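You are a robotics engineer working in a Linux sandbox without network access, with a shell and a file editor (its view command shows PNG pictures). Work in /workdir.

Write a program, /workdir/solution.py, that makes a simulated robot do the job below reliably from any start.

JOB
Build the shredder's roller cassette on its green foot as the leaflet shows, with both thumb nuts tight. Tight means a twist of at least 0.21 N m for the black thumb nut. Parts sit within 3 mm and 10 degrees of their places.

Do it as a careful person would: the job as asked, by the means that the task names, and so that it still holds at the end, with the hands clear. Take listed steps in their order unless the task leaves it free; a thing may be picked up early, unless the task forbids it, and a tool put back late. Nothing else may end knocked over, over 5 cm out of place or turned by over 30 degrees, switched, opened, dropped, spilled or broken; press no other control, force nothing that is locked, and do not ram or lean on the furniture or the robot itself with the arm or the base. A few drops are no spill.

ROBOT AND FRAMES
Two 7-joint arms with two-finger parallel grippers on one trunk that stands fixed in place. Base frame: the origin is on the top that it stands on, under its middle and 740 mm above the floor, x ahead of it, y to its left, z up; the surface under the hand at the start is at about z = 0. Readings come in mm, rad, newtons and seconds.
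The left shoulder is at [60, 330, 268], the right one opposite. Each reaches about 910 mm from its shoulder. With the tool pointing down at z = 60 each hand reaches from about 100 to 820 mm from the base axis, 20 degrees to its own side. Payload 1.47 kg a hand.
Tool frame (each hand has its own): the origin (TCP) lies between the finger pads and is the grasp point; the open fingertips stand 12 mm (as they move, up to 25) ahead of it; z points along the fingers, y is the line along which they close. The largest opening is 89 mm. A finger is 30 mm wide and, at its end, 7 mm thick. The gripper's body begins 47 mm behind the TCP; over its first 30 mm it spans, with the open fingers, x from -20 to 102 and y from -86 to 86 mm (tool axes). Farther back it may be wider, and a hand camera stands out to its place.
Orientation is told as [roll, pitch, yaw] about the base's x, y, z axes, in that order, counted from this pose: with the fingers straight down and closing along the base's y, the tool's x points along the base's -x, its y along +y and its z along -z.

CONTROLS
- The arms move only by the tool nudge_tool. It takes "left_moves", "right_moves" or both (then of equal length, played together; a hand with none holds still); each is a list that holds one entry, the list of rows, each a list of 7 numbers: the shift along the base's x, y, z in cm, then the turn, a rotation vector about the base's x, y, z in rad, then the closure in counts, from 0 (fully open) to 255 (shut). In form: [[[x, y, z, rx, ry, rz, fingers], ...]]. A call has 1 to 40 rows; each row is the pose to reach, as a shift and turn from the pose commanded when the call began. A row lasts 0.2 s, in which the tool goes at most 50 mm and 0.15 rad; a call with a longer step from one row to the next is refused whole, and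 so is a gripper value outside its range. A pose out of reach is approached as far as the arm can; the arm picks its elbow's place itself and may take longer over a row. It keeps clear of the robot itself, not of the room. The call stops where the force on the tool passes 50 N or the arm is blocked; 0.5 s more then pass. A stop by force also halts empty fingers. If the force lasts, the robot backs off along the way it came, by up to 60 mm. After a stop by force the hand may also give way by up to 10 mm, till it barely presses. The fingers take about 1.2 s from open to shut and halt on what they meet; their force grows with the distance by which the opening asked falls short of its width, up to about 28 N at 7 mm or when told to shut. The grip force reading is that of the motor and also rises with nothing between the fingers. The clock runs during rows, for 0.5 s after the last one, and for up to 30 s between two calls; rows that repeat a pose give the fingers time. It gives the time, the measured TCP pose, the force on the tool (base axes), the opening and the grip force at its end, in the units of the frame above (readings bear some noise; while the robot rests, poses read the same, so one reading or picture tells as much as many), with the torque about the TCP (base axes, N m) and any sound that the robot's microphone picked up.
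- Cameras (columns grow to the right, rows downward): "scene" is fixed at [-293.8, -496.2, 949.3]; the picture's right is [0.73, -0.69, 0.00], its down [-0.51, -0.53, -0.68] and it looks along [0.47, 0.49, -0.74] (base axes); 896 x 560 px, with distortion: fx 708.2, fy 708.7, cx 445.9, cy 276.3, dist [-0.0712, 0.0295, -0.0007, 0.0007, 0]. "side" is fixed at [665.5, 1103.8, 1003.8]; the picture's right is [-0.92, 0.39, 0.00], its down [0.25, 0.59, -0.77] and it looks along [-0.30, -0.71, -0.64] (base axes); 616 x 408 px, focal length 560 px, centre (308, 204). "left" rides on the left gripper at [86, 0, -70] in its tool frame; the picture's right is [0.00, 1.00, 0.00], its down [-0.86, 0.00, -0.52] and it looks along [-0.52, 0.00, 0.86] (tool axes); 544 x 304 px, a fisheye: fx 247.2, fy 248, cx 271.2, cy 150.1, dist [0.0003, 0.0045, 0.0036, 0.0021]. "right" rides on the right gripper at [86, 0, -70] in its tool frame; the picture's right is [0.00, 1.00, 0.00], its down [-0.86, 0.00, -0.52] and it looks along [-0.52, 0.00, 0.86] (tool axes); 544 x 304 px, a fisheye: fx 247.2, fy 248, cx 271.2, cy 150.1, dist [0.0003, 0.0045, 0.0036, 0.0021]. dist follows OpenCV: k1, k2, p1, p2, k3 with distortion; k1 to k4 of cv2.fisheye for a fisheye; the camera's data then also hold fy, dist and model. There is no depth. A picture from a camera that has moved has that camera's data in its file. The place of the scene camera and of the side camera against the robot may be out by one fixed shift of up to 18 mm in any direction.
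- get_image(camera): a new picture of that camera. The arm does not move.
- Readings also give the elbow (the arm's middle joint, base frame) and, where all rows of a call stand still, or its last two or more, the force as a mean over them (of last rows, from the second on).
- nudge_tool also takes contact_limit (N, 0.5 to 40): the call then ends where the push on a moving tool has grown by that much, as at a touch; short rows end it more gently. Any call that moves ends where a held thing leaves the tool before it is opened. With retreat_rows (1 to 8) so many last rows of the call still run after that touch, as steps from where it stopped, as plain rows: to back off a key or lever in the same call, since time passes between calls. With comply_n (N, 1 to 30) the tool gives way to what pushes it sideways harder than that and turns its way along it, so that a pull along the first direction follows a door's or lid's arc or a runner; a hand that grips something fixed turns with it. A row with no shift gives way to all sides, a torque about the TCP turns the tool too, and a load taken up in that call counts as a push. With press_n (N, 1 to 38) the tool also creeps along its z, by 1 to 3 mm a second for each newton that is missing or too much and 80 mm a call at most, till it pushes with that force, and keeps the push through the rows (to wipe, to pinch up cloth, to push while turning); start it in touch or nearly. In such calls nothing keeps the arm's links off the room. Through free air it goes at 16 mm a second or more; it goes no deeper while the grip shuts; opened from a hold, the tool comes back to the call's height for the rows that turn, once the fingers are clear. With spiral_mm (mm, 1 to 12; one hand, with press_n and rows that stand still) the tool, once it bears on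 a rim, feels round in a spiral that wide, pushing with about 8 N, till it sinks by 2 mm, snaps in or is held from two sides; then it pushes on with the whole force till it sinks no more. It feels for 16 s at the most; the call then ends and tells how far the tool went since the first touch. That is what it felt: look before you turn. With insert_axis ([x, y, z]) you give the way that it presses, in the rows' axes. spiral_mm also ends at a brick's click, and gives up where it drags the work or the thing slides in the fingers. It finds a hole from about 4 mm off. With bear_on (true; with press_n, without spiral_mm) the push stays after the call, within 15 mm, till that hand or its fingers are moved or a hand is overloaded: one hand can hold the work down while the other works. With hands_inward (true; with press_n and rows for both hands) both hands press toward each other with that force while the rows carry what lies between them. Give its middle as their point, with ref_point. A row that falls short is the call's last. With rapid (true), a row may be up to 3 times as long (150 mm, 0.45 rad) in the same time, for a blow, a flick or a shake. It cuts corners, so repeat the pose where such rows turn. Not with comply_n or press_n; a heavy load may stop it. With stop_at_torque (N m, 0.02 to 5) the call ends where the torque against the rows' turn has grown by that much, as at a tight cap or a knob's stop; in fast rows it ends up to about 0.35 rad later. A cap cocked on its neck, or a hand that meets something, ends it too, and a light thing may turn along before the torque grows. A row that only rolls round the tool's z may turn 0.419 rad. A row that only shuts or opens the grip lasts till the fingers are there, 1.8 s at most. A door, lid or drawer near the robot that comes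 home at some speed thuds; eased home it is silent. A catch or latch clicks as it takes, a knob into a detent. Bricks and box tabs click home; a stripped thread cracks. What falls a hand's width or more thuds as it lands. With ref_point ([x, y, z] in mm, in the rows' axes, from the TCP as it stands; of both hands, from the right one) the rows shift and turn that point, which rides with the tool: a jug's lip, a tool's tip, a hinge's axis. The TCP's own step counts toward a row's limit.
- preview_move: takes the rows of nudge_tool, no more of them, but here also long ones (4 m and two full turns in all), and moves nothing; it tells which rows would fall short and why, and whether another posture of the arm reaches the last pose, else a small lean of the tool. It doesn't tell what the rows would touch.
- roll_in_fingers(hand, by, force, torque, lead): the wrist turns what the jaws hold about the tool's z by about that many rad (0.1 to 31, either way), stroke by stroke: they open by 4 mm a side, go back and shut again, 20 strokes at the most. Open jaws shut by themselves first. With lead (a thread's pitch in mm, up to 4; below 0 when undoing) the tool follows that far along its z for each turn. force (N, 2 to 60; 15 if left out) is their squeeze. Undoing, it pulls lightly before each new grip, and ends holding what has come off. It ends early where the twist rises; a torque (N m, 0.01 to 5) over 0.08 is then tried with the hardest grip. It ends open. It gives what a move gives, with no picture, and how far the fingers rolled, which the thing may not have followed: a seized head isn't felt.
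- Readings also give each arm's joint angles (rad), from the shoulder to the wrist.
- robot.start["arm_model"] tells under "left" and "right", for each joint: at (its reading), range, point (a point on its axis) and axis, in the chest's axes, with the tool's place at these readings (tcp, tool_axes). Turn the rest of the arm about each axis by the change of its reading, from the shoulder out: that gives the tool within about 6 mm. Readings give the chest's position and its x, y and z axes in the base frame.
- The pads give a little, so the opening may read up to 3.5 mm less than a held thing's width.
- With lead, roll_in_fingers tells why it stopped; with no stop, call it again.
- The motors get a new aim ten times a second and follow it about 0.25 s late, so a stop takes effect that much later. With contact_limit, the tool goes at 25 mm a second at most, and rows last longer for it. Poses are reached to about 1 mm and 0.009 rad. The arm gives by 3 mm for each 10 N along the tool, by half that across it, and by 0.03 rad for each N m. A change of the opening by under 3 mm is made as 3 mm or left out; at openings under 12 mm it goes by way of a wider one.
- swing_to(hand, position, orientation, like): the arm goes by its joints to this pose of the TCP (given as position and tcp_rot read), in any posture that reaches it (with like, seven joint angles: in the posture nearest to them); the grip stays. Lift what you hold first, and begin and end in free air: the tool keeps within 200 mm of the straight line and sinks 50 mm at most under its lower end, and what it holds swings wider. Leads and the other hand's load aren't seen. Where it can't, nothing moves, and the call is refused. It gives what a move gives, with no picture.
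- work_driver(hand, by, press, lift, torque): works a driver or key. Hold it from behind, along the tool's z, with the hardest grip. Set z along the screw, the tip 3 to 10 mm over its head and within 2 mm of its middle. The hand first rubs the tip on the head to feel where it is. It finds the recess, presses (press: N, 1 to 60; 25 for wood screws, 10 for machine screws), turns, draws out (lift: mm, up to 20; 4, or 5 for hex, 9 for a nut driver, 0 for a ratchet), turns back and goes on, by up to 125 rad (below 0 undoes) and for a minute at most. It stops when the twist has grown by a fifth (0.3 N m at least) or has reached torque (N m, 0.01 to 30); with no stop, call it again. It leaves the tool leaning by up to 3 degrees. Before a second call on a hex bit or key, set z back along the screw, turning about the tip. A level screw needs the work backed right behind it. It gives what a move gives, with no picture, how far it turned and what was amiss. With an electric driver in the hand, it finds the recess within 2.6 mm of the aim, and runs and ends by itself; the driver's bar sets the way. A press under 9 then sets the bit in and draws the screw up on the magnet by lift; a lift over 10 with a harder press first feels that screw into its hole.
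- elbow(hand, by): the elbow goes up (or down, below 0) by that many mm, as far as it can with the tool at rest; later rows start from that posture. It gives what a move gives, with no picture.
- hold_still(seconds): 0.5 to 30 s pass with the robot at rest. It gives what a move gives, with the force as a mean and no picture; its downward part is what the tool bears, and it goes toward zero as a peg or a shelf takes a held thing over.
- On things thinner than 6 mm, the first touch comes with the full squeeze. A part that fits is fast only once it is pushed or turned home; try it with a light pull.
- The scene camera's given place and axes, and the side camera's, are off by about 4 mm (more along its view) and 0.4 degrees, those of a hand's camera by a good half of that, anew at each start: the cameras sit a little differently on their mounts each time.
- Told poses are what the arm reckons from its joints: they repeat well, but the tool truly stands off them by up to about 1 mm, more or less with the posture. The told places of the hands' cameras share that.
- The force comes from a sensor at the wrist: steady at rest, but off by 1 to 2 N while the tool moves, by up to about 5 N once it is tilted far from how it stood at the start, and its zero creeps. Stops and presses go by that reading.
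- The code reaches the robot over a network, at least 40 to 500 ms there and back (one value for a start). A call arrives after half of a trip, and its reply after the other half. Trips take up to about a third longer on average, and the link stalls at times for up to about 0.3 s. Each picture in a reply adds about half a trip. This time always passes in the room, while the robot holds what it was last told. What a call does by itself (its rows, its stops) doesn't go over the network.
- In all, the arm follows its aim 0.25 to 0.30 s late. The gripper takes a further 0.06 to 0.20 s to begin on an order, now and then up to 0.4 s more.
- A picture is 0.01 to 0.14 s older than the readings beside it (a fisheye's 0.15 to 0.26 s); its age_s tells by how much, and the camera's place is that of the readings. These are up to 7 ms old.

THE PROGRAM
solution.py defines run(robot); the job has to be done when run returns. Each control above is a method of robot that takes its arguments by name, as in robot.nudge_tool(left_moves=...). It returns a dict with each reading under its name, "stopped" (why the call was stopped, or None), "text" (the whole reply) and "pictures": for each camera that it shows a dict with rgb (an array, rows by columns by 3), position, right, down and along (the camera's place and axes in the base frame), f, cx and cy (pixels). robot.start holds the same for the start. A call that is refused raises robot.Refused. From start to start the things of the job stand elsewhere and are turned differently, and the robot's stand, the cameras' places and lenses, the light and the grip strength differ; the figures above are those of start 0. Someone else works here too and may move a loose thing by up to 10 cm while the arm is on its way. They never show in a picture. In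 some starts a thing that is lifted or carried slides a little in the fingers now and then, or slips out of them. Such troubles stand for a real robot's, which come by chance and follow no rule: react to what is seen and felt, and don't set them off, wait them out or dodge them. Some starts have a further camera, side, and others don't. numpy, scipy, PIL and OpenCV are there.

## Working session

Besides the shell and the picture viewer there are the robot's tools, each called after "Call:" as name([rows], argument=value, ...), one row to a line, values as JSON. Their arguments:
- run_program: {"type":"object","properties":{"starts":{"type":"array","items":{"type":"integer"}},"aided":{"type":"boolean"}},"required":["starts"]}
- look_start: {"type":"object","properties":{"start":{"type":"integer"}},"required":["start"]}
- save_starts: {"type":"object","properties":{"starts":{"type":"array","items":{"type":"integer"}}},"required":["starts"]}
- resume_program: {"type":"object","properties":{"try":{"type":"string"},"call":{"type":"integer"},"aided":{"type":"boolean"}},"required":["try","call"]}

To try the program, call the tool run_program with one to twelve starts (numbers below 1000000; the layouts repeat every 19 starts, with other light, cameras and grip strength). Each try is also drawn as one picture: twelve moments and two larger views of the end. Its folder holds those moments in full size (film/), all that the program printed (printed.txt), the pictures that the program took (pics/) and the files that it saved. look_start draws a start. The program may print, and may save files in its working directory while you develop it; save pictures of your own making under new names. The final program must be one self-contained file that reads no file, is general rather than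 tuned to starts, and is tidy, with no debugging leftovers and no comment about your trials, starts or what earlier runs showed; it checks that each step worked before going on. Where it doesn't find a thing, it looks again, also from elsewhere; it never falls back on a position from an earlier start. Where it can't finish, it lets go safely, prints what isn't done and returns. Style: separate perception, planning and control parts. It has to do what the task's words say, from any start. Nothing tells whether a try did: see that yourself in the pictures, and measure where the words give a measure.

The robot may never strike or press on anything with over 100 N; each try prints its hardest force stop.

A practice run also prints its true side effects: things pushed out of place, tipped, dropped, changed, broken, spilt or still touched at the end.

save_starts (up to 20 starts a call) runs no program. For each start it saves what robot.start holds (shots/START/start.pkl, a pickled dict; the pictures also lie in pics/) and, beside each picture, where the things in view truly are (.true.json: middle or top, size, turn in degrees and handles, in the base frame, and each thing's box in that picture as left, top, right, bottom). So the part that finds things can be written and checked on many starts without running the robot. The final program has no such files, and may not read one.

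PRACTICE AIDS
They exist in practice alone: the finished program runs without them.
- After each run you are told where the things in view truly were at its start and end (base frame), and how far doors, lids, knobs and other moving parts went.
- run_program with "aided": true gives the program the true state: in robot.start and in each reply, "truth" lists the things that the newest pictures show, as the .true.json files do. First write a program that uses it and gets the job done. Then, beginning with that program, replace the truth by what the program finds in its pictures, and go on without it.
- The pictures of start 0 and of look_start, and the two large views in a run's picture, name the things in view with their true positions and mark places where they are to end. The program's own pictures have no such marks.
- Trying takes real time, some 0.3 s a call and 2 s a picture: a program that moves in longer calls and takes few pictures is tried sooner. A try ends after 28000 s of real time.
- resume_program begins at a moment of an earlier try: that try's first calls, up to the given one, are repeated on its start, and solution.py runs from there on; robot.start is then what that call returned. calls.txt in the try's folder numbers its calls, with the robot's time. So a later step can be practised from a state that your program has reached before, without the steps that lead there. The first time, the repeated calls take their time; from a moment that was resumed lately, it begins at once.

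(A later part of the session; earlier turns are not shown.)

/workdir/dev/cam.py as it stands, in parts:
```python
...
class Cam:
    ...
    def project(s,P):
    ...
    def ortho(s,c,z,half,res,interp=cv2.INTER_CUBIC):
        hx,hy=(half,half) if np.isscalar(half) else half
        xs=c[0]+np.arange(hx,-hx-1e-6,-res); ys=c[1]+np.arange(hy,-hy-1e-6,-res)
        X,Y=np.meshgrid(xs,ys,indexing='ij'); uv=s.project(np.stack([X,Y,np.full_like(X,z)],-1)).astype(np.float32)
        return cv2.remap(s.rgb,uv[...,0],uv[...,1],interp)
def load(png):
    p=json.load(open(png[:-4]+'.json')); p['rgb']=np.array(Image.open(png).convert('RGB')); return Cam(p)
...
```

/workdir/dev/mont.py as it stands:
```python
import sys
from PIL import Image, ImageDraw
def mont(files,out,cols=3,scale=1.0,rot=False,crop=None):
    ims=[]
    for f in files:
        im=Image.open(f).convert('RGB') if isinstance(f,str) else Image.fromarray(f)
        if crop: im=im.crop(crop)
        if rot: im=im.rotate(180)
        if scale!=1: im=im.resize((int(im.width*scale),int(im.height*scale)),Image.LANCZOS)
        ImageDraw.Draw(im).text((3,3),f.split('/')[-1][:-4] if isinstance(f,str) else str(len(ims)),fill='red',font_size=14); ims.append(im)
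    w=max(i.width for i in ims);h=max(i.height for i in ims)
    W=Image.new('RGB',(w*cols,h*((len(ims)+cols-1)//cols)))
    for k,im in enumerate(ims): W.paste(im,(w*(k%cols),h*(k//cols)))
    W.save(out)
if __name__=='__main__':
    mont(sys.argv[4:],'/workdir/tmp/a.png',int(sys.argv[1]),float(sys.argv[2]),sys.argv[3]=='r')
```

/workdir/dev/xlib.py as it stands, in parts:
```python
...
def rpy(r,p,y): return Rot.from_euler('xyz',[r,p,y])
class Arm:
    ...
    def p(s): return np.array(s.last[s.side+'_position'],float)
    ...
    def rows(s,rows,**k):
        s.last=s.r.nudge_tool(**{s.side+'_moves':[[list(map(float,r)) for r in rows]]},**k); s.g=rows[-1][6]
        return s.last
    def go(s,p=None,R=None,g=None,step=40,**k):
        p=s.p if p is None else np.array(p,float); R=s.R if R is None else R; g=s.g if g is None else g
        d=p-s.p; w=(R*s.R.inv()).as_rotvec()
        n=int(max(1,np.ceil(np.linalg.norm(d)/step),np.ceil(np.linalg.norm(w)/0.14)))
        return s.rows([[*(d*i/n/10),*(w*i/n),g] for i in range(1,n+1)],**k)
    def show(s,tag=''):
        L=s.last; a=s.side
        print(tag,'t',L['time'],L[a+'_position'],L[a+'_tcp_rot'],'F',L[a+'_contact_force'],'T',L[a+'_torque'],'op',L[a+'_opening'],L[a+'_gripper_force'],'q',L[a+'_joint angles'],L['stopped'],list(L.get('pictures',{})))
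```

View /workdir/tmp/b.png

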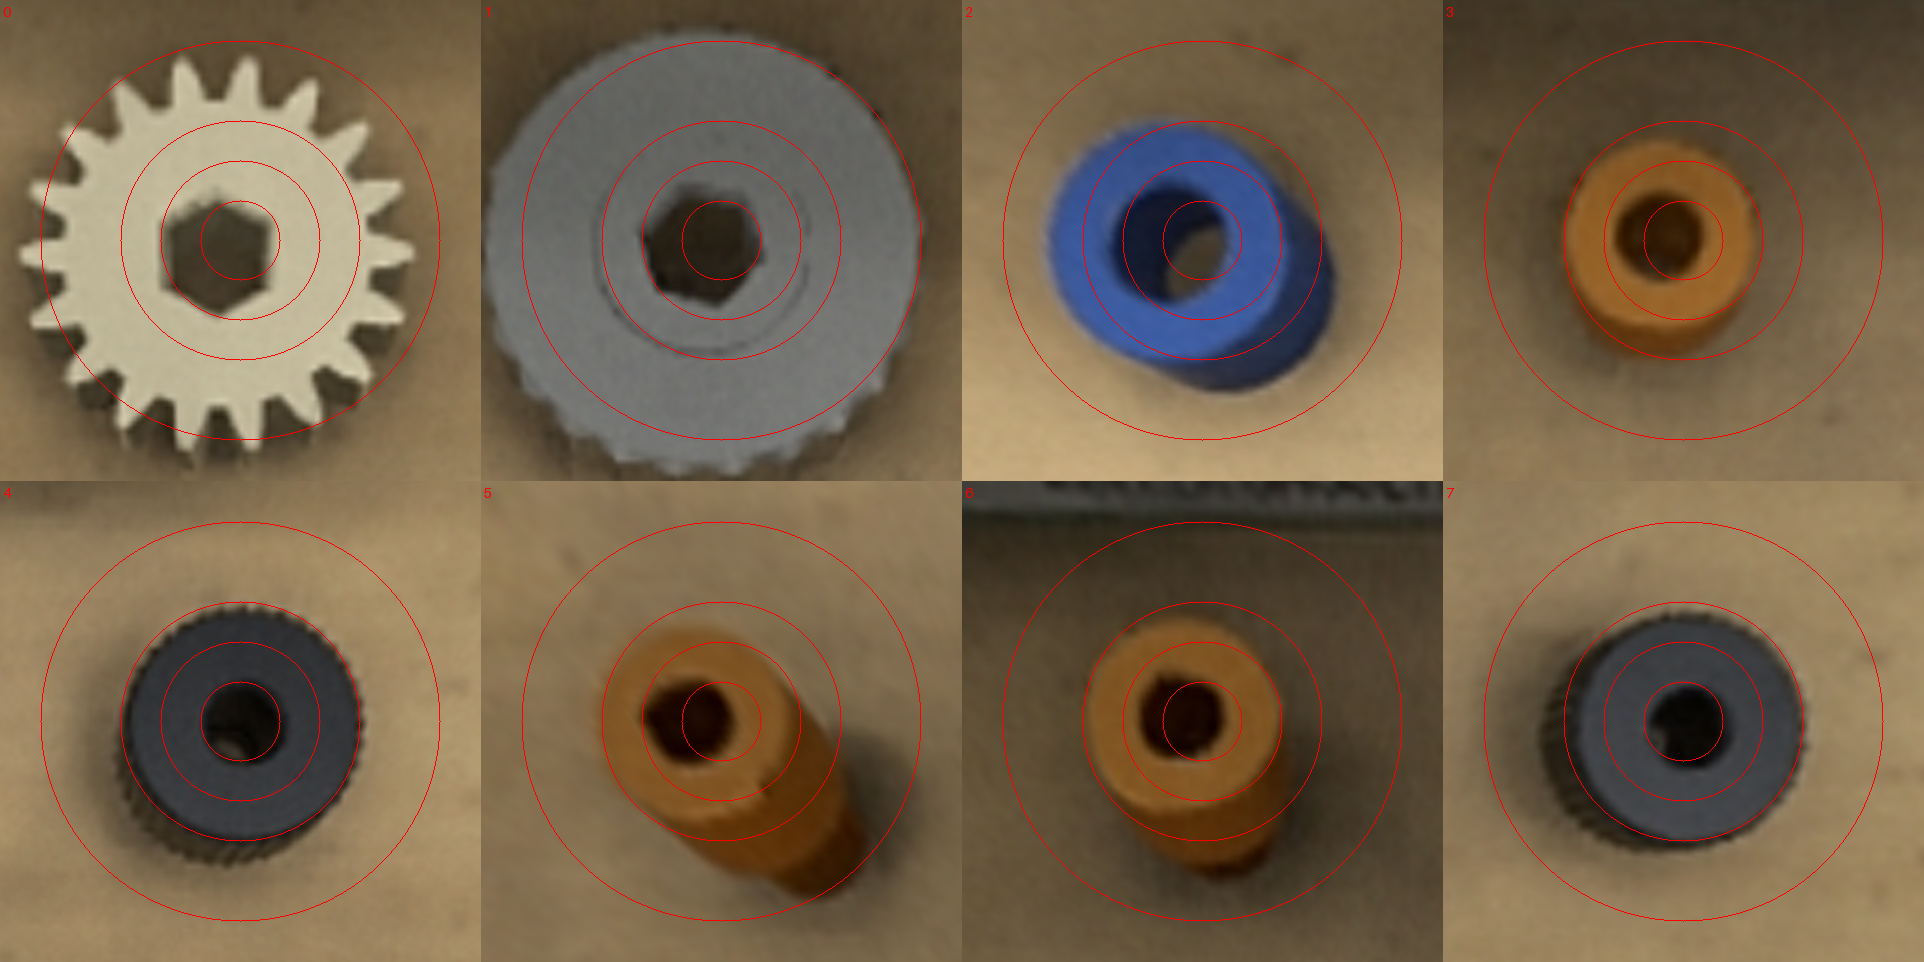

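```bash
cd /workdir
cat > dev/x2.py <<'E'
def run(robot):
    L=Arm(robot,'left'); Rr=Arm(robot,'right')
    Rr.go([250,-520,350],rpy(0,0,-1.2)); Rr.show('park')
    L.last=Rr.last
    # tracking test with own commanded pose
    cp=L.p.copy(); cR=L.R
    def cmd(p,R,n=None,hold=0):
        nonlocal cp,cR
        d=np.array(p,float)-cp; w=(R*cR.inv()).as_rotvec()
        n=n or int(max(1,np.ceil(np.linalg.norm(d)/40),np.ceil(np.linalg.norm(w)/0.14)))
        L.rows([[*(d*min(i,n)/n/10),*(w*min(i,n)/n),0] for i in range(1,n+1+hold)]); cp=np.array(p,float); cR=R
        print('err',np.round(L.p-cp,1),np.round((L.R*cR.inv()).as_rotvec(),4),L.last['time'],L.last['left_joint angles'],L.F)
    cmd([328,0,170],rpy(0,0,0))
    L.last=robot.hold_still(seconds=1); print('after hold',L.p-cp,(L.R*cR.inv()).as_rotvec(),L.F)
    for yaw in (0,0.78,1.57,2.36,3.14):
        cmd([328,0,170],rpy(0,0,yaw),hold=2); robot.get_image(camera='left')
    cmd([328,0,170],rpy(0,0,1.57),hold=2)
    for y in (22,-22,75,-75):
        cmd([328,y,160],rpy(0,0,1.57),hold=2); robot.get_image(camera='left')
    cmd([328,0,220],rpy(0,0,1.57),hold=2); robot.get_image(camera='left')
    for i in range(1,9): cmd([328+0.2*i,0,220],rpy(0,0,1.57))
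    for i in range(7,-1,-1): cmd([328+0.2*i,0,220],rpy(0,0,1.57))
    for g in (20,40,60,80,100,120,140,160,180,200,230,255,0):
        L.rows([[0,0,0,0,0,0,g]]); print(g,L.last['left_opening'],L.last['left_gripper_force'],L.last['time'])
    L.go([430,100,200],rpy(0,0,1.57),g=170); L.go([430,80,40]); L.show()
    L.go([430,80,15],step=2,contact_limit=3); L.show('touch'); print(L.last['text'])
    L.last=robot.hold_still(seconds=0.5); L.show()
    L.rows([[0,0,1,0,0,0,170]]); L.show()
    L.go([430,80,40],g=80); L.go([430,80,10],step=2,contact_limit=3); L.show('touch')
    L.go([430,80,300],g=0)
    print(robot.preview_move(left_moves=[[[-34.5,14.9,0,0,0,0,0],[-34.5,14.9,-27,0,0,0,0]]]))
    L.go([250,520,350],rpy(0,0,1.2)); L.show('park')
    Rr.last=L.last
    Rr.go([328,0,300],rpy(0,0,0))
    for yaw in (0,0.78,1.57,2.36,3.14):
        Rr.go([328,0,170],rpy(0,0,-yaw)); Rr.last=robot.hold_still(seconds=0.5); Rr.show(); robot.get_image(camera='right')
    Rr.go([200,100,250],rpy(0,0,-3.14)); Rr.show(); robot.get_image(camera='right')
    Rr.go([160,180,150],rpy(0,0,-3.14)); Rr.show(); robot.get_image(camera='right')
    r=robot.preview_move(right_moves=[[[-7.5,4.9,0,0,0,0,0],[-7.5,4.9,-12.5,0,0,0,0]]]); print(r)
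    robot.get_image(camera='scene');robot.get_image(camera='side')
E
cat dev/xlib.py dev/x2.py > solution.py
```

```text
(no output)
```

Call:
run_program(starts=[0])

```text
start 0: the program ran to its end; ended at 104 s after 86 calls; force stops 0; side effects: none; picture: runs/003_start0/film.png
truly, at the start (base frame, mm): cream gear middle [85.0, 229.0, 6.0], turned -28.0 degrees; cream gear middle [221.0, 192.0, 6.0], turned 31.0 degrees; black gear cover middle [328.0, -205.0, 4.0], turned 63.0 degrees; ribbed steel ring middle [348.0, 259.0, 6.0], turned 106.0 degrees; blue spacer middle [406.0, -399.0, 6.0], turned 70.0 degrees; ribbed steel ring middle [490.0, 148.0, 6.0], turned -27.0 degrees; blue spacer middle [209.0, 62.0, 6.0], turned 166.0 degrees; ribbed steel ring middle [386.0, 449.0, 6.0], turned 128.0 degrees; blue spacer middle [498.0, -25.0, 6.0], turned 37.0 degrees; ribbed steel ring middle [318.0, 161.0, 6.0], turned 164.0 degrees; blue spacer middle [395.0, -346.0, 6.0], turned -3.0 degrees; ribbed steel ring middle [590.0, 297.0, 6.0], turned -157.0 degrees; blue spacer middle [184.0, -322.0, 6.0], turned -58.0 degrees; green end plate middle [555.0, -322.0, 5.0], turned -67.0 degrees; bronze bush middle [248.0, 8.0, 9.0], turned 155.0 degrees; bronze bush middle [503.0, 242.0, 9.0], turned 34.0 degrees
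truly, at the end (base frame, mm): cream gear middle [85.0, 229.0, 6.0], turned -28.0 degrees; cream gear middle [221.0, 192.0, 6.0], turned 31.0 degrees; black gear cover middle [328.0, -205.0, 4.0], turned 63.0 degrees; ribbed steel ring middle [348.0, 259.0, 6.0], turned 106.0 degrees; blue spacer middle [406.0, -399.0, 6.0], turned 70.0 degrees; ribbed steel ring middle [490.0, 148.0, 6.0], turned -27.0 degrees; blue spacer middle [209.0, 62.0, 6.0], turned 166.0 degrees; ribbed steel ring middle [386.0, 449.0, 6.0], turned 128.0 degrees; blue spacer middle [498.0, -25.0, 6.0], turned 37.0 degrees; ribbed steel ring middle [318.0, 161.0, 6.0], turned 164.0 degrees; blue spacer middle [395.0, -346.0, 6.0], turned -3.0 degrees; ribbed steel ring middle [590.0, 297.0, 6.0], turned -157.0 degrees; blue spacer middle [184.0, -322.0, 6.0], turned -58.0 degrees; green end plate middle [555.0, -322.0, 5.0], turned -67.0 degrees; bronze bush middle [248.0, 8.0, 9.0], turned 155.0 degrees; bronze bush middle [503.0, 242.0, 9.0], turned 34.0 degrees
0.2, 0.5] T [-0.03, 0.0, 0.0] op 60.9 0.1 q [0.405, 0.314, 0.182, 2.334, -0.119, 0.504, -0.89] stopped in row 12 (left hand): the force on the tool changed by as much as was asked; the commanded pose now lies on the row's line, as far along as the tool got []
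{'stopped': None, 'text': "left hand would fall short: row 2 (row 2: the arm would meet the robot's body; short by 195.0 mm and 0.0 rad; no clear posture reaches the last pose from here; it does with the tool turned by [0.192, 0.192, 0.0] rad about the base axes)", 'left hand would fall short': "row 2 (row 2: the arm would meet the robot's body; short by 195.0 mm and 0.0 rad; no clear posture reaches the last pose from here; it does with the tool turned by [0.192, 0.192, 0.0] rad about the base axes)", 'pictures': {}}
park t 78.9 [250.4, 519.7, 349.9] [0.004, 0.005, 1.199] F [-0.2, 0.3, 0.1] T [-0.05, -0.04, -0.01] op 88.7 0.0 q [0.162, -0.902, -0.543, 2.262, -0.419, 1.7, -2.192] None []
 t 85.3 [327.8, -1.0, 170.2] [0.002, 0.004, 0.002] F [-0.4, 0.2, 0.2] T [-0.03, -0.07, 0.0] op 88.7 0.1 q [1.335, -0.086, -0.443, 2.304, -0.042, 0.916, -2.225] None []
 t 88.7 [327.9, 0.2, 170.2] [0.002, -0.002, -0.784] F [-0.4, 0.3, 0.0] T [-0.04, -0.07, -0.01] op 88.7 0.1 q [1.274, -0.082, -0.379, 2.302, -0.04, 0.915, -1.438] None []
 t 92.0 [328.0, 0.3, 169.3] [0.002, -0.002, -1.567] F [-0.3, 0.6, 0.2] T [-0.1, -0.05, 0.0] op 88.7 0.2 q [1.215, -0.077, -0.319, 2.3, -0.033, 0.915, -0.658] None []
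 t 95.3 [327.8, 0.2, 170.6] [-0.007, -0.002, -2.36] F [0.1, 0.1, 0.2] T [-0.03, 0.01, 0.0] op 88.7 0.0 q [1.155, -0.079, -0.265, 2.3, -0.017, 0.918, 0.12] None []
 t 98.6 [328.5, -0.4, 169.1] [0.004, 0.004, 3.136] F [-0.1, 0.3, 0.2] T [-0.06, -0.03, -0.01] op 88.7 0.1 q [1.101, -0.075, -0.209, 2.3, -0.026, 0.915, 0.913] None []
 t 100.5 [199.0, 99.9, 250.6] [-0.002, 0.002, -3.138] F [-0.5, 0.5, 0.2] T [-0.09, -0.08, -0.01] op 88.7 0.0 q [1.241, -0.073, 0.017, 2.058, 0.0, 1.155, 1.255] None []
 t 103.0 [160.8, 179.7, 150.8] [0.002, -0.002, -3.138] F [-0.2, 0.5, 0.2] T [-0.09, -0.04, -0.01] op 88.7 0.0 q [1.347, 0.248, 0.028, 1.962, -0.007, 0.935, 1.377] None []
{'stopped': None, 'text': 'right hand would fall short: row 1, 2 (row 1: the arm would meet the other arm; short by 67.0 mm and 0.0 rad; no clear posture reaches the last pose from here)', 'right hand would fall short': 'row 1, 2 (row 1: the arm would meet the other arm; short by 67.0 mm and 0.0 rad; no clear posture reaches the last pose from here)', 'pictures': {}}
```

```bash
cd /workdir; d=$(ls -d runs/* | tail -1); echo $d; cut -c1-700 $d/printed.txt | grep -v '^right_\|^left_\|^chest'; ls $d/pics | grep png | tr '\n' ' '
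```

```text
runs/003_start0
park t 2.6 [248.9, -520.6, 349.6] [-0.002, 0.002, -1.199] F [-0.1, 0.2, 0.3] T [-0.02, -0.01, 0.0] op 88.7 0.0 q [0.616, -1.173, -0.654, 2.225, -0.639, 1.925, -1.868] None []
err [0.1 0.7 0.3] [ 0.    -0.002  0.   ] 4.5 [0.618, -0.08, 0.267, 2.304, 0.024, 0.916, -2.274] [ 0.   0.  -0.3]
after hold [0.2 0.9 0.1] [ 1.99999933e-03 -2.00000000e-06 -1.99999933e-03] [-0.3  0.1 -0.1]
err [0.2 0.9 0.1] [ 0.002 -0.    -0.002] 7.5 [0.616, -0.08, 0.267, 2.302, 0.026, 0.918, -2.276] [ 0.   0.1 -0.3]
err [-0.4  0.3  0. ] [0.0021 0.0007 0.    ] 10.0 [0.583, -0.079, 0.302, 2.302, 0.028, 0.918, -1.494] [-0.2 -0.1 -0.4]
err [ 0.   0.8 -0.3] [0.003 0.002 0.002] 12.6 [0.548, -0.079, 0.335, 2.3, 0.031, 0.918, -0.707] [-0.3  0.3 -0.3]
err [0.2 0.2 0.1] [ 0.0007 -0.0007 -0.    ] 15.1 [0.513, -0.082, 0.37, 2.302, 0.035, 0.916, 0.079] [-0.1  0.1  0. ]
err [-0.2 -0.1 -0.2] [ 0.002  -0.002   0.0022] 17.6 [0.478, -0.082, 0.407, 2.3, 0.038, 0.916, 0.86] [-0.1 -0.1 -0.2]
err [ 0.2 -0.1 -0.3] [-0.002  0.     0.001] 21.4 [0.539, -0.08, 0.344, 2.302, 0.035, 0.915, -0.71] [-0.1  0.2 -0.2]
err [-0.7  0.5  0.3] [-0.002  0.     0.001] 22.6 [0.527, -0.124, 0.325, 2.379, 0.052, 0.881, -0.756] [ 0.   0.1 -0.2]
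err [-0.5  0.2  0.2] [-0.002  0.     0.001] 24.4 [0.552, -0.009, 0.368, 2.257, 0.003, 0.892, -0.653] [-0.4  0.2 -0.1]
err [0.  0.5 0.3] [-0.002 -0.     0.003] 26.3 [0.49, -0.255, 0.262, 2.505, 0.086, 0.883, -0.878] [ 0.  -0.1 -0.1]
err [-0.3  0.2  0. ] [0.    0.    0.001] 28.5 [0.586, 0.14, 0.412, 2.091, -0.07, 0.923, -0.532] [-0.2 -0.2 -0.5]
err [0.  0.4 0.5] [-0.002 -0.002  0.001] 30.4 [0.517, -0.148, 0.356, 2.217, 0.059, 1.065, -0.73] [-0.2  0.1 -0.4]
err [-0.2  0.3  0.3] [-0.002  0.     0.001] 31.6 [0.517, -0.148, 0.356, 2.215, 0.059, 1.065, -0.73] [-0.2  0.2 -0.3]
err [-0.4  0.3  0.4] [-0.002  0.     0.001] 32.5 [0.517, -0.148, 0.356, 2.215, 0.059, 1.065, -0.73] [ 0.   0.2 -0.4]
err [-0.6  0.3  0.4] [-0.002  0.     0.001] 33.3 [0.517, -0.148, 0.356, 2.215, 0.059, 1.065, -0.73] [-0.3  0.4 -0.5]
err [-0.8  0.3  0.4] [-0.002  0.     0.001] 34.2 [0.517, -0.148, 0.356, 2.215, 0.059, 1.065, -0.73] [-0.1  0.1 -0.3]
err [0.6 0.4 0.4] [-0.002  0.     0.001] 35.1 [0.515, -0.145, 0.356, 2.213, 0.058, 1.065, -0.731] [ 0.   0.1 -0.1]
err [0.3 0.4 0.3] [-0.002  0.     0.001] 36.0 [0.515, -0.145, 0.356, 2.213, 0.058, 1.065, -0.731] [-0.2  0.3 -0.2]
err [0.1 0.4 0.3] [-0.002  0.     0.001] 36.9 [0.515, -0.145, 0.356, 2.213, 0.058, 1.065, -0.731] [-0.2  0.  -0.2]
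err [-0.1  0.4  0.3] [-0.002  0.     0.001] 37.8 [0.515, -0.145, 0.356, 2.213, 0.058, 1.065, -0.731] [ 0.   0.  -0.3]
err [0.1 0.4 0.3] [-0.002  0.     0.001] 38.7 [0.515, -0.145, 0.356, 2.213, 0.058, 1.065, -0.731] [-0.1  0.1 -0.1]
err [0.3 0.4 0.3] [-0.002  0.     0.001] 39.6 [0.515, -0.145, 0.356, 2.213, 0.058, 1.065, -0.731] [-0.1  0.  -0.2]
err [0.5 0.4 0.3] [-0.002  0.     0.001] 40.5 [0.515, -0.145, 0.356, 2.213, 0.058, 1.065, -0.731] [-0.1  0.3 -0.1]
err [0.7 0.4 0.3] [-0.002  0.     0.001] 41.4 [0.515, -0.145, 0.356, 2.213, 0.058, 1.065, -0.731] [-0.3  0.2 -0.3]
err [-0.6  0.2  0.1] [-0.002  0.     0.001] 42.2 [0.517, -0.148, 0.356, 2.217, 0.059, 1.065, -0.73] [-0.2  0.1  0. ]
err [-0.3  0.2  0.2] [-0.002  0.     0.001] 43.1 [0.517, -0.148, 0.356, 2.215, 0.059, 1.065, -0.73] [-0.2  0.1  0. ]
err [-0.1  0.2  0.2] [-0.002  0.     0.001] 44.0 [0.517, -0.148, 0.356, 2.217, 0.059, 1.065, -0.73] [-0.4  0.2  0. ]
err [0.1 0.2 0.2] [-0.002  0.     0.001] 44.9 [0.517, -0.148, 0.356, 2.217, 0.059, 1.065, -0.73] [-0.4  0.2  0.1]
20 81.9 0.0 46.0
40 74.8 0.0 47.1
60 68.0 0.0 48.2
80 60.9 0.0 49.5
100 54.1 0.0 50.6
120 46.8 0.0 51.9
140 40.0 0.0 53.1
160 32.8 0.1 54.2
180 26.0 0.1 55.3
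200 18.9 0.0 56.4
230 8.0 0.1 57.5
255 0.0 22.8 58.8
0 88.4 0.0 60.9
 t 64.2 [429.3, 79.4, 39.9] [-0.002, -0.004, 1.571] F [0.0, 0.3, 0.0] T [-0.05, -0.01, 0.0] op 29.6 0.0 q [0.403, 0.262, 0.188, 2.334, -0.098, 0.553, -0.902] None []
touch t 66.8 [430.0, 80.1, 25.0] [-0.002, -0.002, 1.569] F [0.0, 0.3, 0.1] T [-0.06, 0.0, 0.0] op 29.6 0.0 q [0.407, 0.302, 0.18, 2.335, -0.113, 0.513, -0.894] stopped in row 10 (left hand): the force on the tool changed by as much as was asked; the commanded pose now lies on the row's line, as far along as the tool got []
time: 66.8
left joints allow a turn about the tool's z of: [2.793, -4.712]
stopped in row 10 (left hand): the force on the tool changed by as much as was asked; the commanded pose now lies on the row's line, as far along as the tool got
 t 68.0 [430.0, 80.1, 25.0] [-0.002, -0.002, 1.571] F [-0.1, 0.3, -0.1] T [-0.06, -0.03, 0.01] op 29.6 0.1 q [0.407, 0.302, 0.18, 2.335, -0.115, 0.511, -0.892] None []
 t 68.9 [430.0, 80.6, 34.4] [-0.002, -0.002, 1.571] F [0.0, 0.3, -0.5] T [-0.05, 0.0, 0.01] op 29.6 0.0 q [0.401, 0.274, 0.187, 2.337, -0.105, 0.536, -0.901] None []
touch t 73.4 [430.4, 80.0, 21.0] [0.0, -0.002, 1.569] F [-0.4, 0.2, 0.5] T [-0.03, 0.0, 0.0] op 60.9 0.1 q [0.405, 0.314, 0.182, 2.334, -0.119, 0.504, -0.89] stopped in row 12 (left hand): the force on the tool changed by as much as was asked; the commanded pose now lies on the row's line, as far along as the tool got []
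{'stopped': None, 'text': "left hand would fall short: row 2 (row 2: the arm would meet the robot's body; short by 195.0 mm and 0.0 rad; no clear posture reaches the last pose from here; it does with the tool turned by [0.192, 0.192, 0.0] rad about the base axes)", 'left hand would fall short': "row 2 (row 2: the arm would meet the robot's body; short by 195.0 mm and 0.0 rad; no clear posture reaches the last pose from here; it does with the tool turned by [0.192, 0.192, 0.0] rad about the base axes)", 'pictures': {}}
park t 78.9 [250.4, 519.7, 349.9] [0.004, 0.005, 1.199] F [-0.2, 0.3, 0.1] T [-0.05, -0.04, -0.01] op 88.7 0.0 q [0.162, -0.902, -0.543, 2.262, -0.419, 1.7, -2.192] None []
 t 85.3 [327.8, -1.0, 170.2] [0.002, 0.004, 0.002] F [-0.4, 0.2, 0.2] T [-0.03, -0.07, 0.0] op 88.7 0.1 q [1.335, -0.086, -0.443, 2.304, -0.042, 0.916, -2.225] None []
 t 88.7 [327.9, 0.2, 170.2] [0.002, -0.002, -0.784] F [-0.4, 0.3, 0.0] T [-0.04, -0.07, -0.01] op 88.7 0.1 q [1.274, -0.082, -0.379, 2.302, -0.04, 0.915, -1.438] None []
 t 92.0 [328.0, 0.3, 169.3] [0.002, -0.002, -1.567] F [-0.3, 0.6, 0.2] T [-0.1, -0.05, 0.0] op 88.7 0.2 q [1.215, -0.077, -0.319, 2.3, -0.033, 0.915, -0.658] None []
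 t 95.3 [327.8, 0.2, 170.6] [-0.007, -0.002, -2.36] F [0.1, 0.1, 0.2] T [-0.03, 0.01, 0.0] op 88.7 0.0 q [1.155, -0.079, -0.265, 2.3, -0.017, 0.918, 0.12] None []
 t 98.6 [328.5, -0.4, 169.1] [0.004, 0.004, 3.136] F [-0.1, 0.3, 0.2] T [-0.06, -0.03, -0.01] op 88.7 0.1 q [1.101, -0.075, -0.209, 2.3, -0.026, 0.915, 0.913] None []
 t 100.5 [199.0, 99.9, 250.6] [-0.002, 0.002, -3.138] F [-0.5, 0.5, 0.2] T [-0.09, -0.08, -0.01] op 88.7 0.0 q [1.241, -0.073, 0.017, 2.058, 0.0, 1.155, 1.255] None []
 t 103.0 [160.8, 179.7, 150.8] [0.002, -0.002, -3.138] F [-0.2, 0.5, 0.2] T [-0.09, -0.04, -0.01] op 88.7 0.0 q [1.347, 0.248, 0.028, 1.962, -0.007, 0.935, 1.377] None []
{'stopped': None, 'text': 'right hand would fall short: row 1, 2 (row 1: the arm would meet the other arm; short by 67.0 mm and 0.0 rad; no clear posture reaches the last pose from here)', 'right hand would fall short': 'row 1, 2 (row 1: the arm would meet the other arm; short by 67.0 mm and 0.0 rad; no clear posture reaches the last pose from here)', 'pictures': {}}
000_left.png 000_right.png 000_scene.png 000_side.png 006_left.png 008_left.png 011_left.png 013_left.png 016_left.png 020_left.png 022_left.png 024_left.png 027_left.png 029_left.png 082_right.png 085_right.png 089_right.png 092_right.png 096_right.png 098_right.png 101_right.png 103_scene.png 104_side.png 
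```

```bash
cd /workdir; P=runs/003_start0/pics; python3 dev/mont.py 3 1.1 r $P/0{06,08,11,13,16,20,22,24,27}_left.png $P/0{89,96}_right.png $P/101_right.png; cat $P/011_left.json $P/089_right.json
```

```text
{"position": [328.4, -85.0, 239.5], "right": [-1.0, -0.0012, 0.0008], "down": [-0.0005, 0.8542, 0.5199], "along": [-0.0013, 0.5199, -0.8542], "f": 247.2, "cx": 271.2, "cy": 150.1, "fy": 248.0, "dist": [0.0003, 0.0045, 0.0036, 0.0021], "model": "fisheye", "age_s": 0.21}{"position": [328.3, 86.6, 240.1], "right": [1.0, 0.003, 0.0017], "down": [0.0017, -0.8553, 0.5182], "along": [0.003, -0.5182, -0.8553], "f": 247.2, "cx": 271.2, "cy": 150.1, "fy": 248.0, "dist": [0.0003, 0.0045, 0.0036, 0.0021], "model": "fisheye", "age_s": 0.182}
```

View /workdir/tmp/a.png

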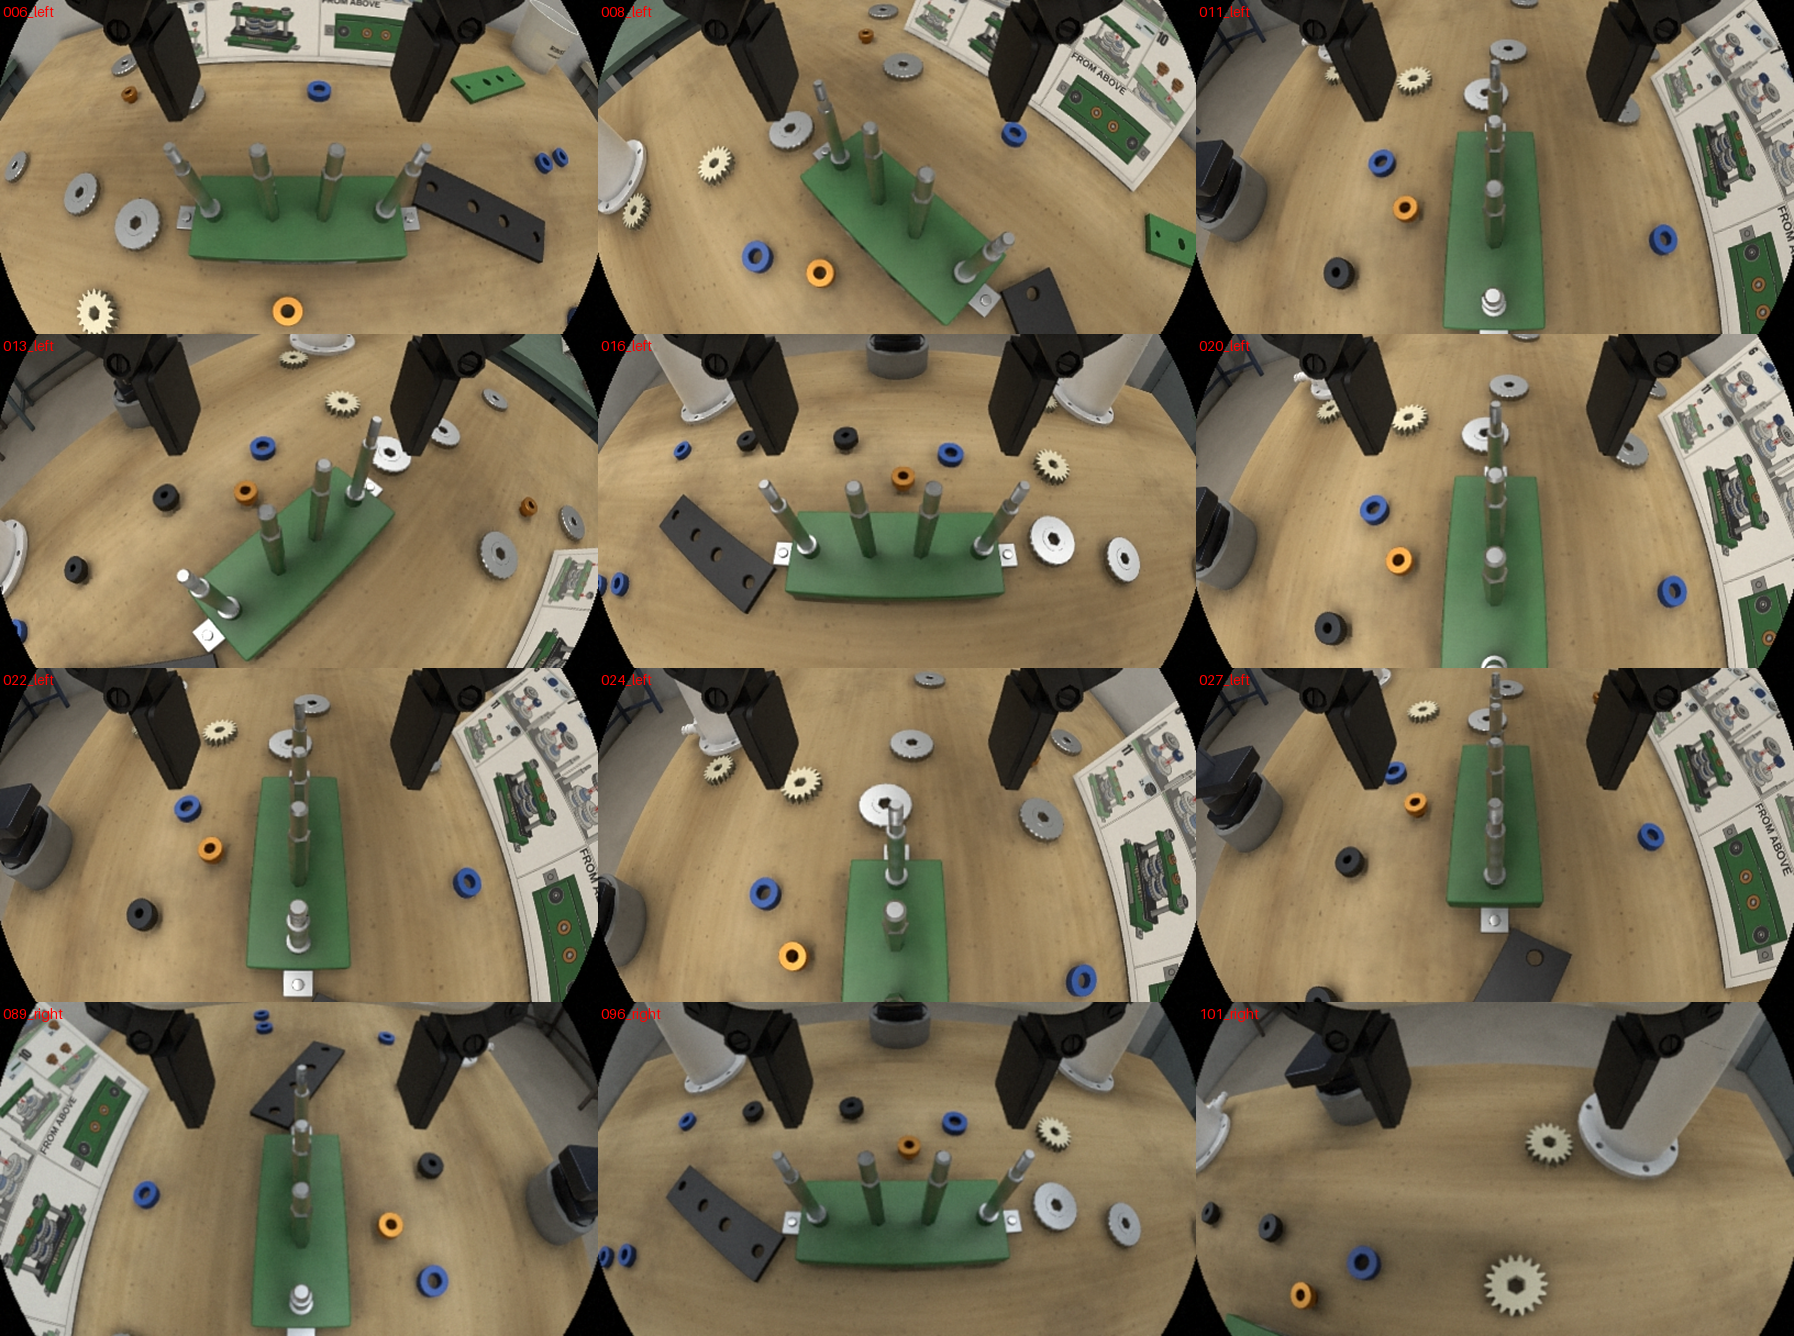

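```bash
cd /workdir/dev; cat > fit.py <<'E'
from cam import *
import copy
from scipy.spatial.transform import Rotation as Rot
from scipy.optimize import least_squares
def mounted(c,m):
    d=copy.copy(c); d.pos=c.pos+np.asarray(m[:3])@c.R; d.R=Rot.from_rotvec(np.asarray(m[3:6])/100).as_matrix()@c.R; return d
def samp(img,uv):
    sh=uv.shape[:-1]; uv=uv.reshape(sh[0],-1,2).astype(np.float32)
    return cv2.remap(img,uv[...,0],uv[...,1],cv2.INTER_CUBIC,borderMode=cv2.BORDER_REPLICATE).reshape(*sh,-1)
def edges(c,P,T,reach):
    if not hasattr(c,'fl'): c.fl=cv2.GaussianBlur(c.rgb.astype(np.float32),(0,0),0.6)
    p=c.project(P); t=c.project(P+0.1*T)-p; t/=np.linalg.norm(t,axis=1,keepdims=True); n=np.stack([t[:,1],-t[:,0]],1)
    s=np.arange(-reach-1,reach+1.01,0.25)
    prof=sum(samp(c.fl,p[:,None]+s[None,:,None]*n[:,None]+k*t[:,None]) for k in (-1,0,1))/3
    g=np.linalg.norm(prof[:,4:]-prof[:,:-4],axis=2); s=s[2:-2]
    pk=(g[:,1:-1]>=g[:,:-2])&(g[:,1:-1]>g[:,2:])
    sc=np.where(pk,g[:,1:-1]*np.exp(-0.5*(s[1:-1]/reach/0.8)**2),0); i=sc.argmax(1)+1; r=np.arange(len(p))
    a,b,d=g[r,i-1],g[r,i],g[r,i+1]; off=s[i]+0.25*0.5*(a-d)/np.minimum(a-2*b+d,-1e-6)
    h,w=c.rgb.shape[:2]
    ok=(sc.max(1)>4)&(p[:,0]>4)&(p[:,0]<w-5)&(p[:,1]>4)&(p[:,1]<h-5)
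    return p+off[:,None]*n,n,ok,b
def draw(c,pts,z=3,cols=((255,0,0),(0,255,255))):
    im=cv2.resize(c.rgb,None,fx=z,fy=z,interpolation=cv2.INTER_CUBIC)
    for P,col in zip(pts,cols):
        for q in P: cv2.circle(im,(int(((q[0]+.5)*z-.5)*16),int(((q[1]+.5)*z-.5)*16)),14,col,-1,cv2.LINE_AA,4)
    return im
E
cat > fitfoot.py <<'E'
from fit import *
P0='../runs/003_start0/pics/'; P1='../runs/002_start0/pics/'
C=[load(P0+'%03d_left.png'%k) for k in (6,8,11,13,16,20,22,24,27,29)]+[load(P1+'%03d_left.png'%k) for k in (29,31,34,36,42,44)]
CR=[load(P0+'%03d_right.png'%k) for k in (82,85,89,92,96)]
names='hx hy h ys yp rs zs rp zp rq zq'.split()
G0=np.array([40,95,18,22,75,5,118,6.4,121,4,97.])
def model(G,pose,cpos0,pose0):
    hx,hy,h,ys,yp,rs,zs,rp,zp,rq,zq=G
    def rot(a): return np.array([[np.cos(a),-np.sin(a),0],[np.sin(a),np.cos(a),0],[0,0,1]])
    e=(cpos0-[pose0[0],pose0[1],0])@rot(pose0[2]/100)
    P=[];T=[];K=[]
    for ax,sg in ((0,1),(0,-1),(1,1),(1,-1)):
        half=(hx,hy); n=(30,13)[ax]; u=np.linspace(-.93,.93,n)*half[1-ax]
        gap=sg*e[ax]-G0[ax]
        if -8<gap<30: continue
        p=np.zeros((n,3)); p[:,ax]=sg*half[ax]; p[:,1-ax]=u; p[:,2]=h; t=np.zeros((n,3)); t[:,1-ax]=1
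        P.append(p);T.append(t);K+= [0 if gap<0 else 1]*n
    for y,y0,r,top,kind in ((ys,22,rs,zs,0),(-ys,-22,rs,zs,0),(yp,75,rq,zp,1),(-yp,-75,rq,zp,1)):
        d=np.array([0,y0])-e[:2]; L=np.linalg.norm(d); a0=np.arctan2(d[1],d[0])
        if L<35: continue
        for sg in (1,-1):
            for rr,zz,k in ((r,np.linspace(102,114,6),2+kind),)+(((rp,np.linspace(55,92,8),4),) if kind else ()):
                a=a0+sg*(np.pi/2+np.arcsin(5/L))
                P.append(np.stack([np.full_like(zz,rr*np.cos(a)),np.full_like(zz,y+rr*np.sin(a)),zz],1)); T.append(np.tile([0,0,1.],(len(zz),1))); K+=[k]*len(zz)
        a=a0+np.linspace(-.9,.9,7)
        P.append(np.stack([(r-.8)*np.cos(a),y+(r-.8)*np.sin(a),np.full_like(a,top)],1)); T.append(np.stack([-np.sin(a),np.cos(a),0*a],1)); K+=[5+kind]*7
    R=rot(pose[2]/100)
    return np.vstack(P)@R.T+[pose[0],pose[1],0],np.vstack(T)@R.T,np.array(K)
def unpack(x): return x[:11],x[11:14],x[14:20],x[20:23],x[23:29]
x=np.concatenate([G0,[328.2,0,0],[-2.5,0,0,0,0,0],[328,0,0],[2.5,0,0,0,0,0]])
allc=[(c,0) for c in C]+[(c,1) for c in CR]
for reach in (6,5,4,3,2,2,1.5):
    G,*r=unpack(x); obs=[]
    for c,s in allc:
        d=mounted(c,r[2*s+1]); P,T,K=model(G,r[2*s],c.pos,r[2*s]); q,n,ok,b=edges(d,P,T,reach); obs.append((q,n,ok,K,r[2*s].copy()))
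    def res(x,split=False):
        G,*r=unpack(x); out=[]
        for (c,s),(q,n,ok,K,p0) in zip(allc,obs):
            P,_,_=model(G,r[2*s],c.pos,p0); out.append(((mounted(c,r[2*s+1]).project(P)-q)*n).sum(1)[ok])
        if split: return out
        return np.concatenate(out+[(G-G0)*0.05,[(G[2]-18)*10],r[1]*.05,r[3]*.05])
    x=least_squares(res,x,loss='cauchy',f_scale=max(.3,reach/6)).x
G,*r=unpack(x); print(dict(zip(names,G.round(2)))); print(*[a.round(2) for a in r])
o=res(x,True); print([round(float(np.median(abs(a))),2) for a in o])
K=np.concatenate([ob[3][ob[2]] for ob in obs]); a=np.concatenate(o); print([(k,round(float(np.median(abs(a[K==k]))),2)) for k in range(7)])
# per-view pose
for (c,s),(q,n,ok,K,p0) in zip(allc,obs):
    d=mounted(c,r[2*s+1])
    f=lambda p:((d.project(model(G,p[:3],c.pos,p0)[0]+[0,0,p[3]])-q)*n).sum(1)[ok]
    print(s,c.pos,least_squares(f,[*p0,0],loss='cauchy',f_scale=.3).x.round(2))
from mont import mont
mont([draw(allc[i][0],[mounted(allc[i][0],r[1]).project(model(G,r[0],allc[i][0].pos,r[0])[0]),obs[i][0][obs[i][2]]])[:700,300:1300] for i in (0,1)],'../tmp/a.png',2)
E
time python3 fitfoot.py
```

```text
{'hx': np.float64(39.34), 'hy': np.float64(94.32), 'h': np.float64(18.44), 'ys': np.float64(21.94), 'yp': np.float64(74.78), 'rs': np.float64(4.9), 'zs': np.float64(117.29), 'rp': np.float64(5.88), 'zp': np.float64(121.0), 'rq': np.float64(3.92), 'zq': np.float64(97.0)}
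[3.2973e+02 7.7000e-01 2.9000e-01] [-2.56  0.52  2.1  -0.1  -0.32  0.51] [330.97   0.76   8.13] [-3.57  1.6  -3.65 -0.28 -4.37  7.13]
[0.23, 0.28, 0.34, 0.27, 0.28, 0.43, 0.3, 0.42, 0.48, 0.54, 0.28, 0.28, 0.3, 0.3, 0.98, 0.28, 0.2, 0.31, 0.49, 0.34, 0.3]
[(0, 0.44), (1, 0.23), (2, 0.31), (3, 0.28), (4, 0.23), (5, 0.38), (6, 0.28)]
0 [242.8   1.4 240. ] [ 3.2969e+02  8.7000e-01  1.3000e-01 -2.3000e-01]
0 [266.7 -59.8 239.7] [ 3.2945e+02  8.8000e-01  6.0000e-02 -0.0000e+00]
0 [328.4 -85.  239.5] [ 3.299e+02  8.100e-01  5.300e-01 -1.700e-01]
0 [389.  -59.8 240. ] [ 3.2961e+02  6.9000e-01  1.4000e-01 -2.9000e-01]
0 [4.137e+02 3.000e-01 2.400e+02] [ 3.2956e+02  6.5000e-01  1.1000e-01 -1.4000e-01]
0 [327.5 -62.9 230.4] [3.3e+02 6.7e-01 6.9e-01 9.0e-02]
0 [ 327.6 -107.   230.2] [329.76   1.33   0.47  -0.5 ]
0 [328.   -9.7 230.6] [ 3.3019e+02  1.1800e+00  1.0200e+00 -1.4000e-01]
0 [ 328.4 -160.   230.2] [3.3014e+02 3.0000e-01 3.1000e-01 7.2000e-01]
0 [328.4 -85.1 290.6] [330.16   0.38   0.7    0.76]
0 [ 2.65e+02 -2.00e-01  2.20e+02] [ 3.2986e+02  9.6000e-01  4.0000e-02 -3.0000e-02]
0 [264.2  50.6 209.7] [ 3.2992e+02  5.2000e-01  2.1000e-01 -3.8000e-01]
0 [264.4 -49.5 209.4] [ 3.2943e+02  6.1000e-01 -0.0000e+00  2.6000e-01]
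0 [ 2.341e+02 -2.000e-01  2.097e+02] [3.2966e+02 5.2000e-01 1.6000e-01 1.3000e-01]
0 [164.3   1.1 199.7] [ 3.289e+02  1.860e+00 -1.500e-01 -4.000e-01]
0 [170.5   0.4 130.3] [3.2952e+02 9.4000e-01 5.7000e-01 3.1000e-01]
1 [243.   -0.5 241.3] [3.3095e+02 7.8000e-01 8.1400e+00 2.0000e-01]
1 [267.5  61.3 240.8] [3.3075e+02 8.1000e-01 8.0800e+00 1.2000e-01]
1 [328.3  86.6 240.1] [ 3.3146e+02  1.9000e-01  7.7900e+00 -3.9000e-01]
1 [389.6  60.9 241.2] [ 3.3091e+02  7.3000e-01  8.0000e+00 -3.0000e-01]
1 [4.148e+02 1.000e-01 2.401e+02] [ 3.3093e+02  7.9000e-01  8.3900e+00 -2.2000e-01]
real	0m23.286s
user	0m27.821s
sys	0m0.420s
```

View /workdir/tmp/a.png

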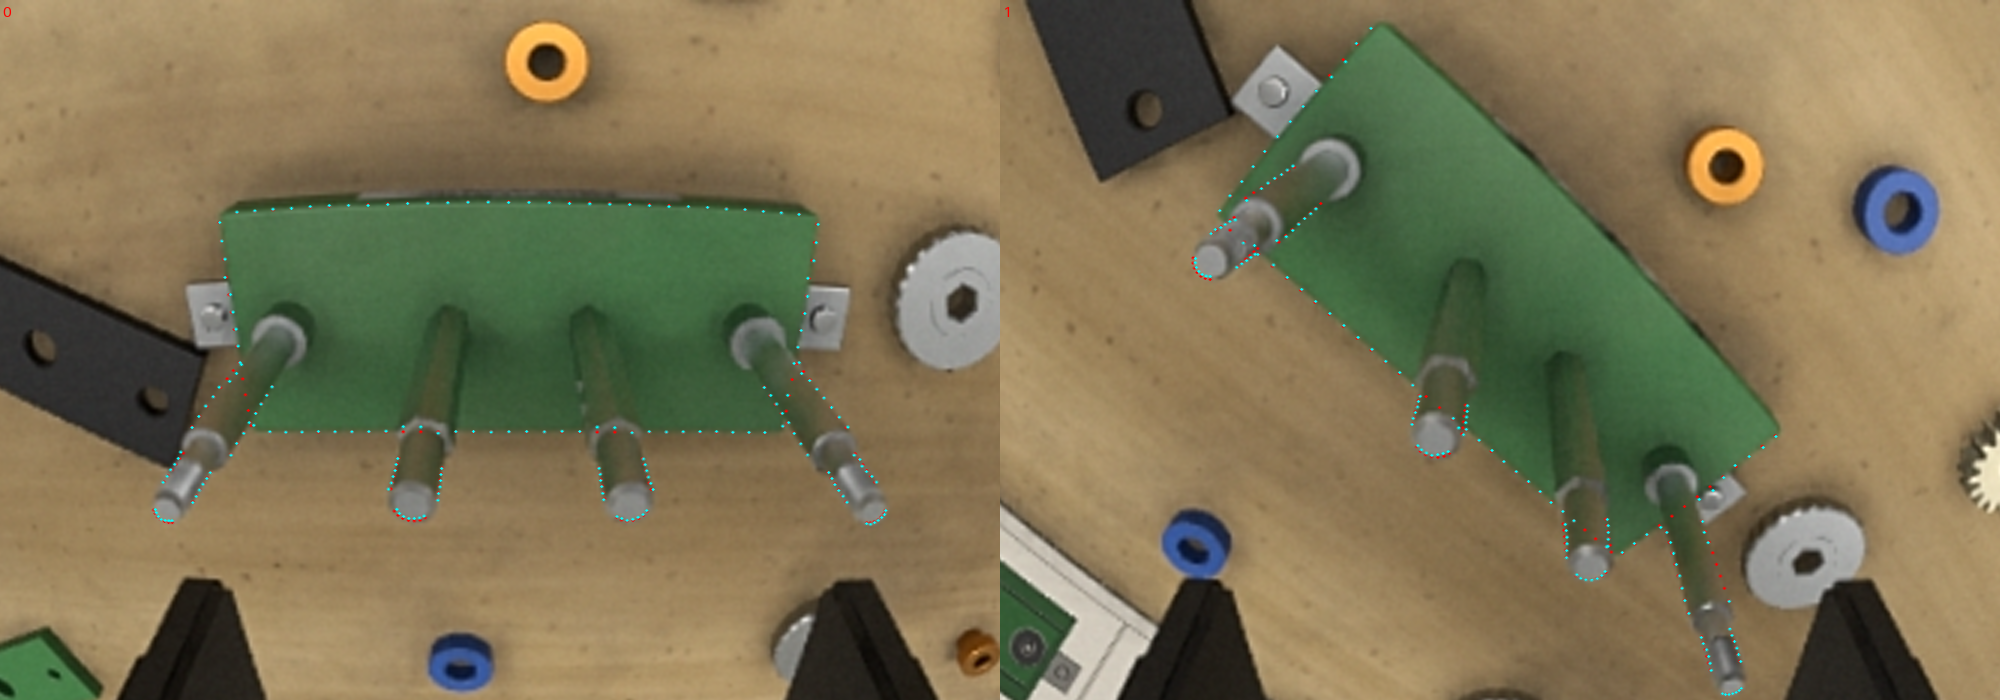

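```bash
cd /workdir/dev; python3 -c "
from fit import *
from mont import mont
c=mounted(load('../runs/003_start0/pics/101_right.png'),[3,0,0,0,0,0])
ims=[c.ortho((85,229),12,30,0.1),c.ortho((221,192),12,30,0.1)]
mont(ims,'../tmp/a.png',2)
"
```

```text
(no output)
```

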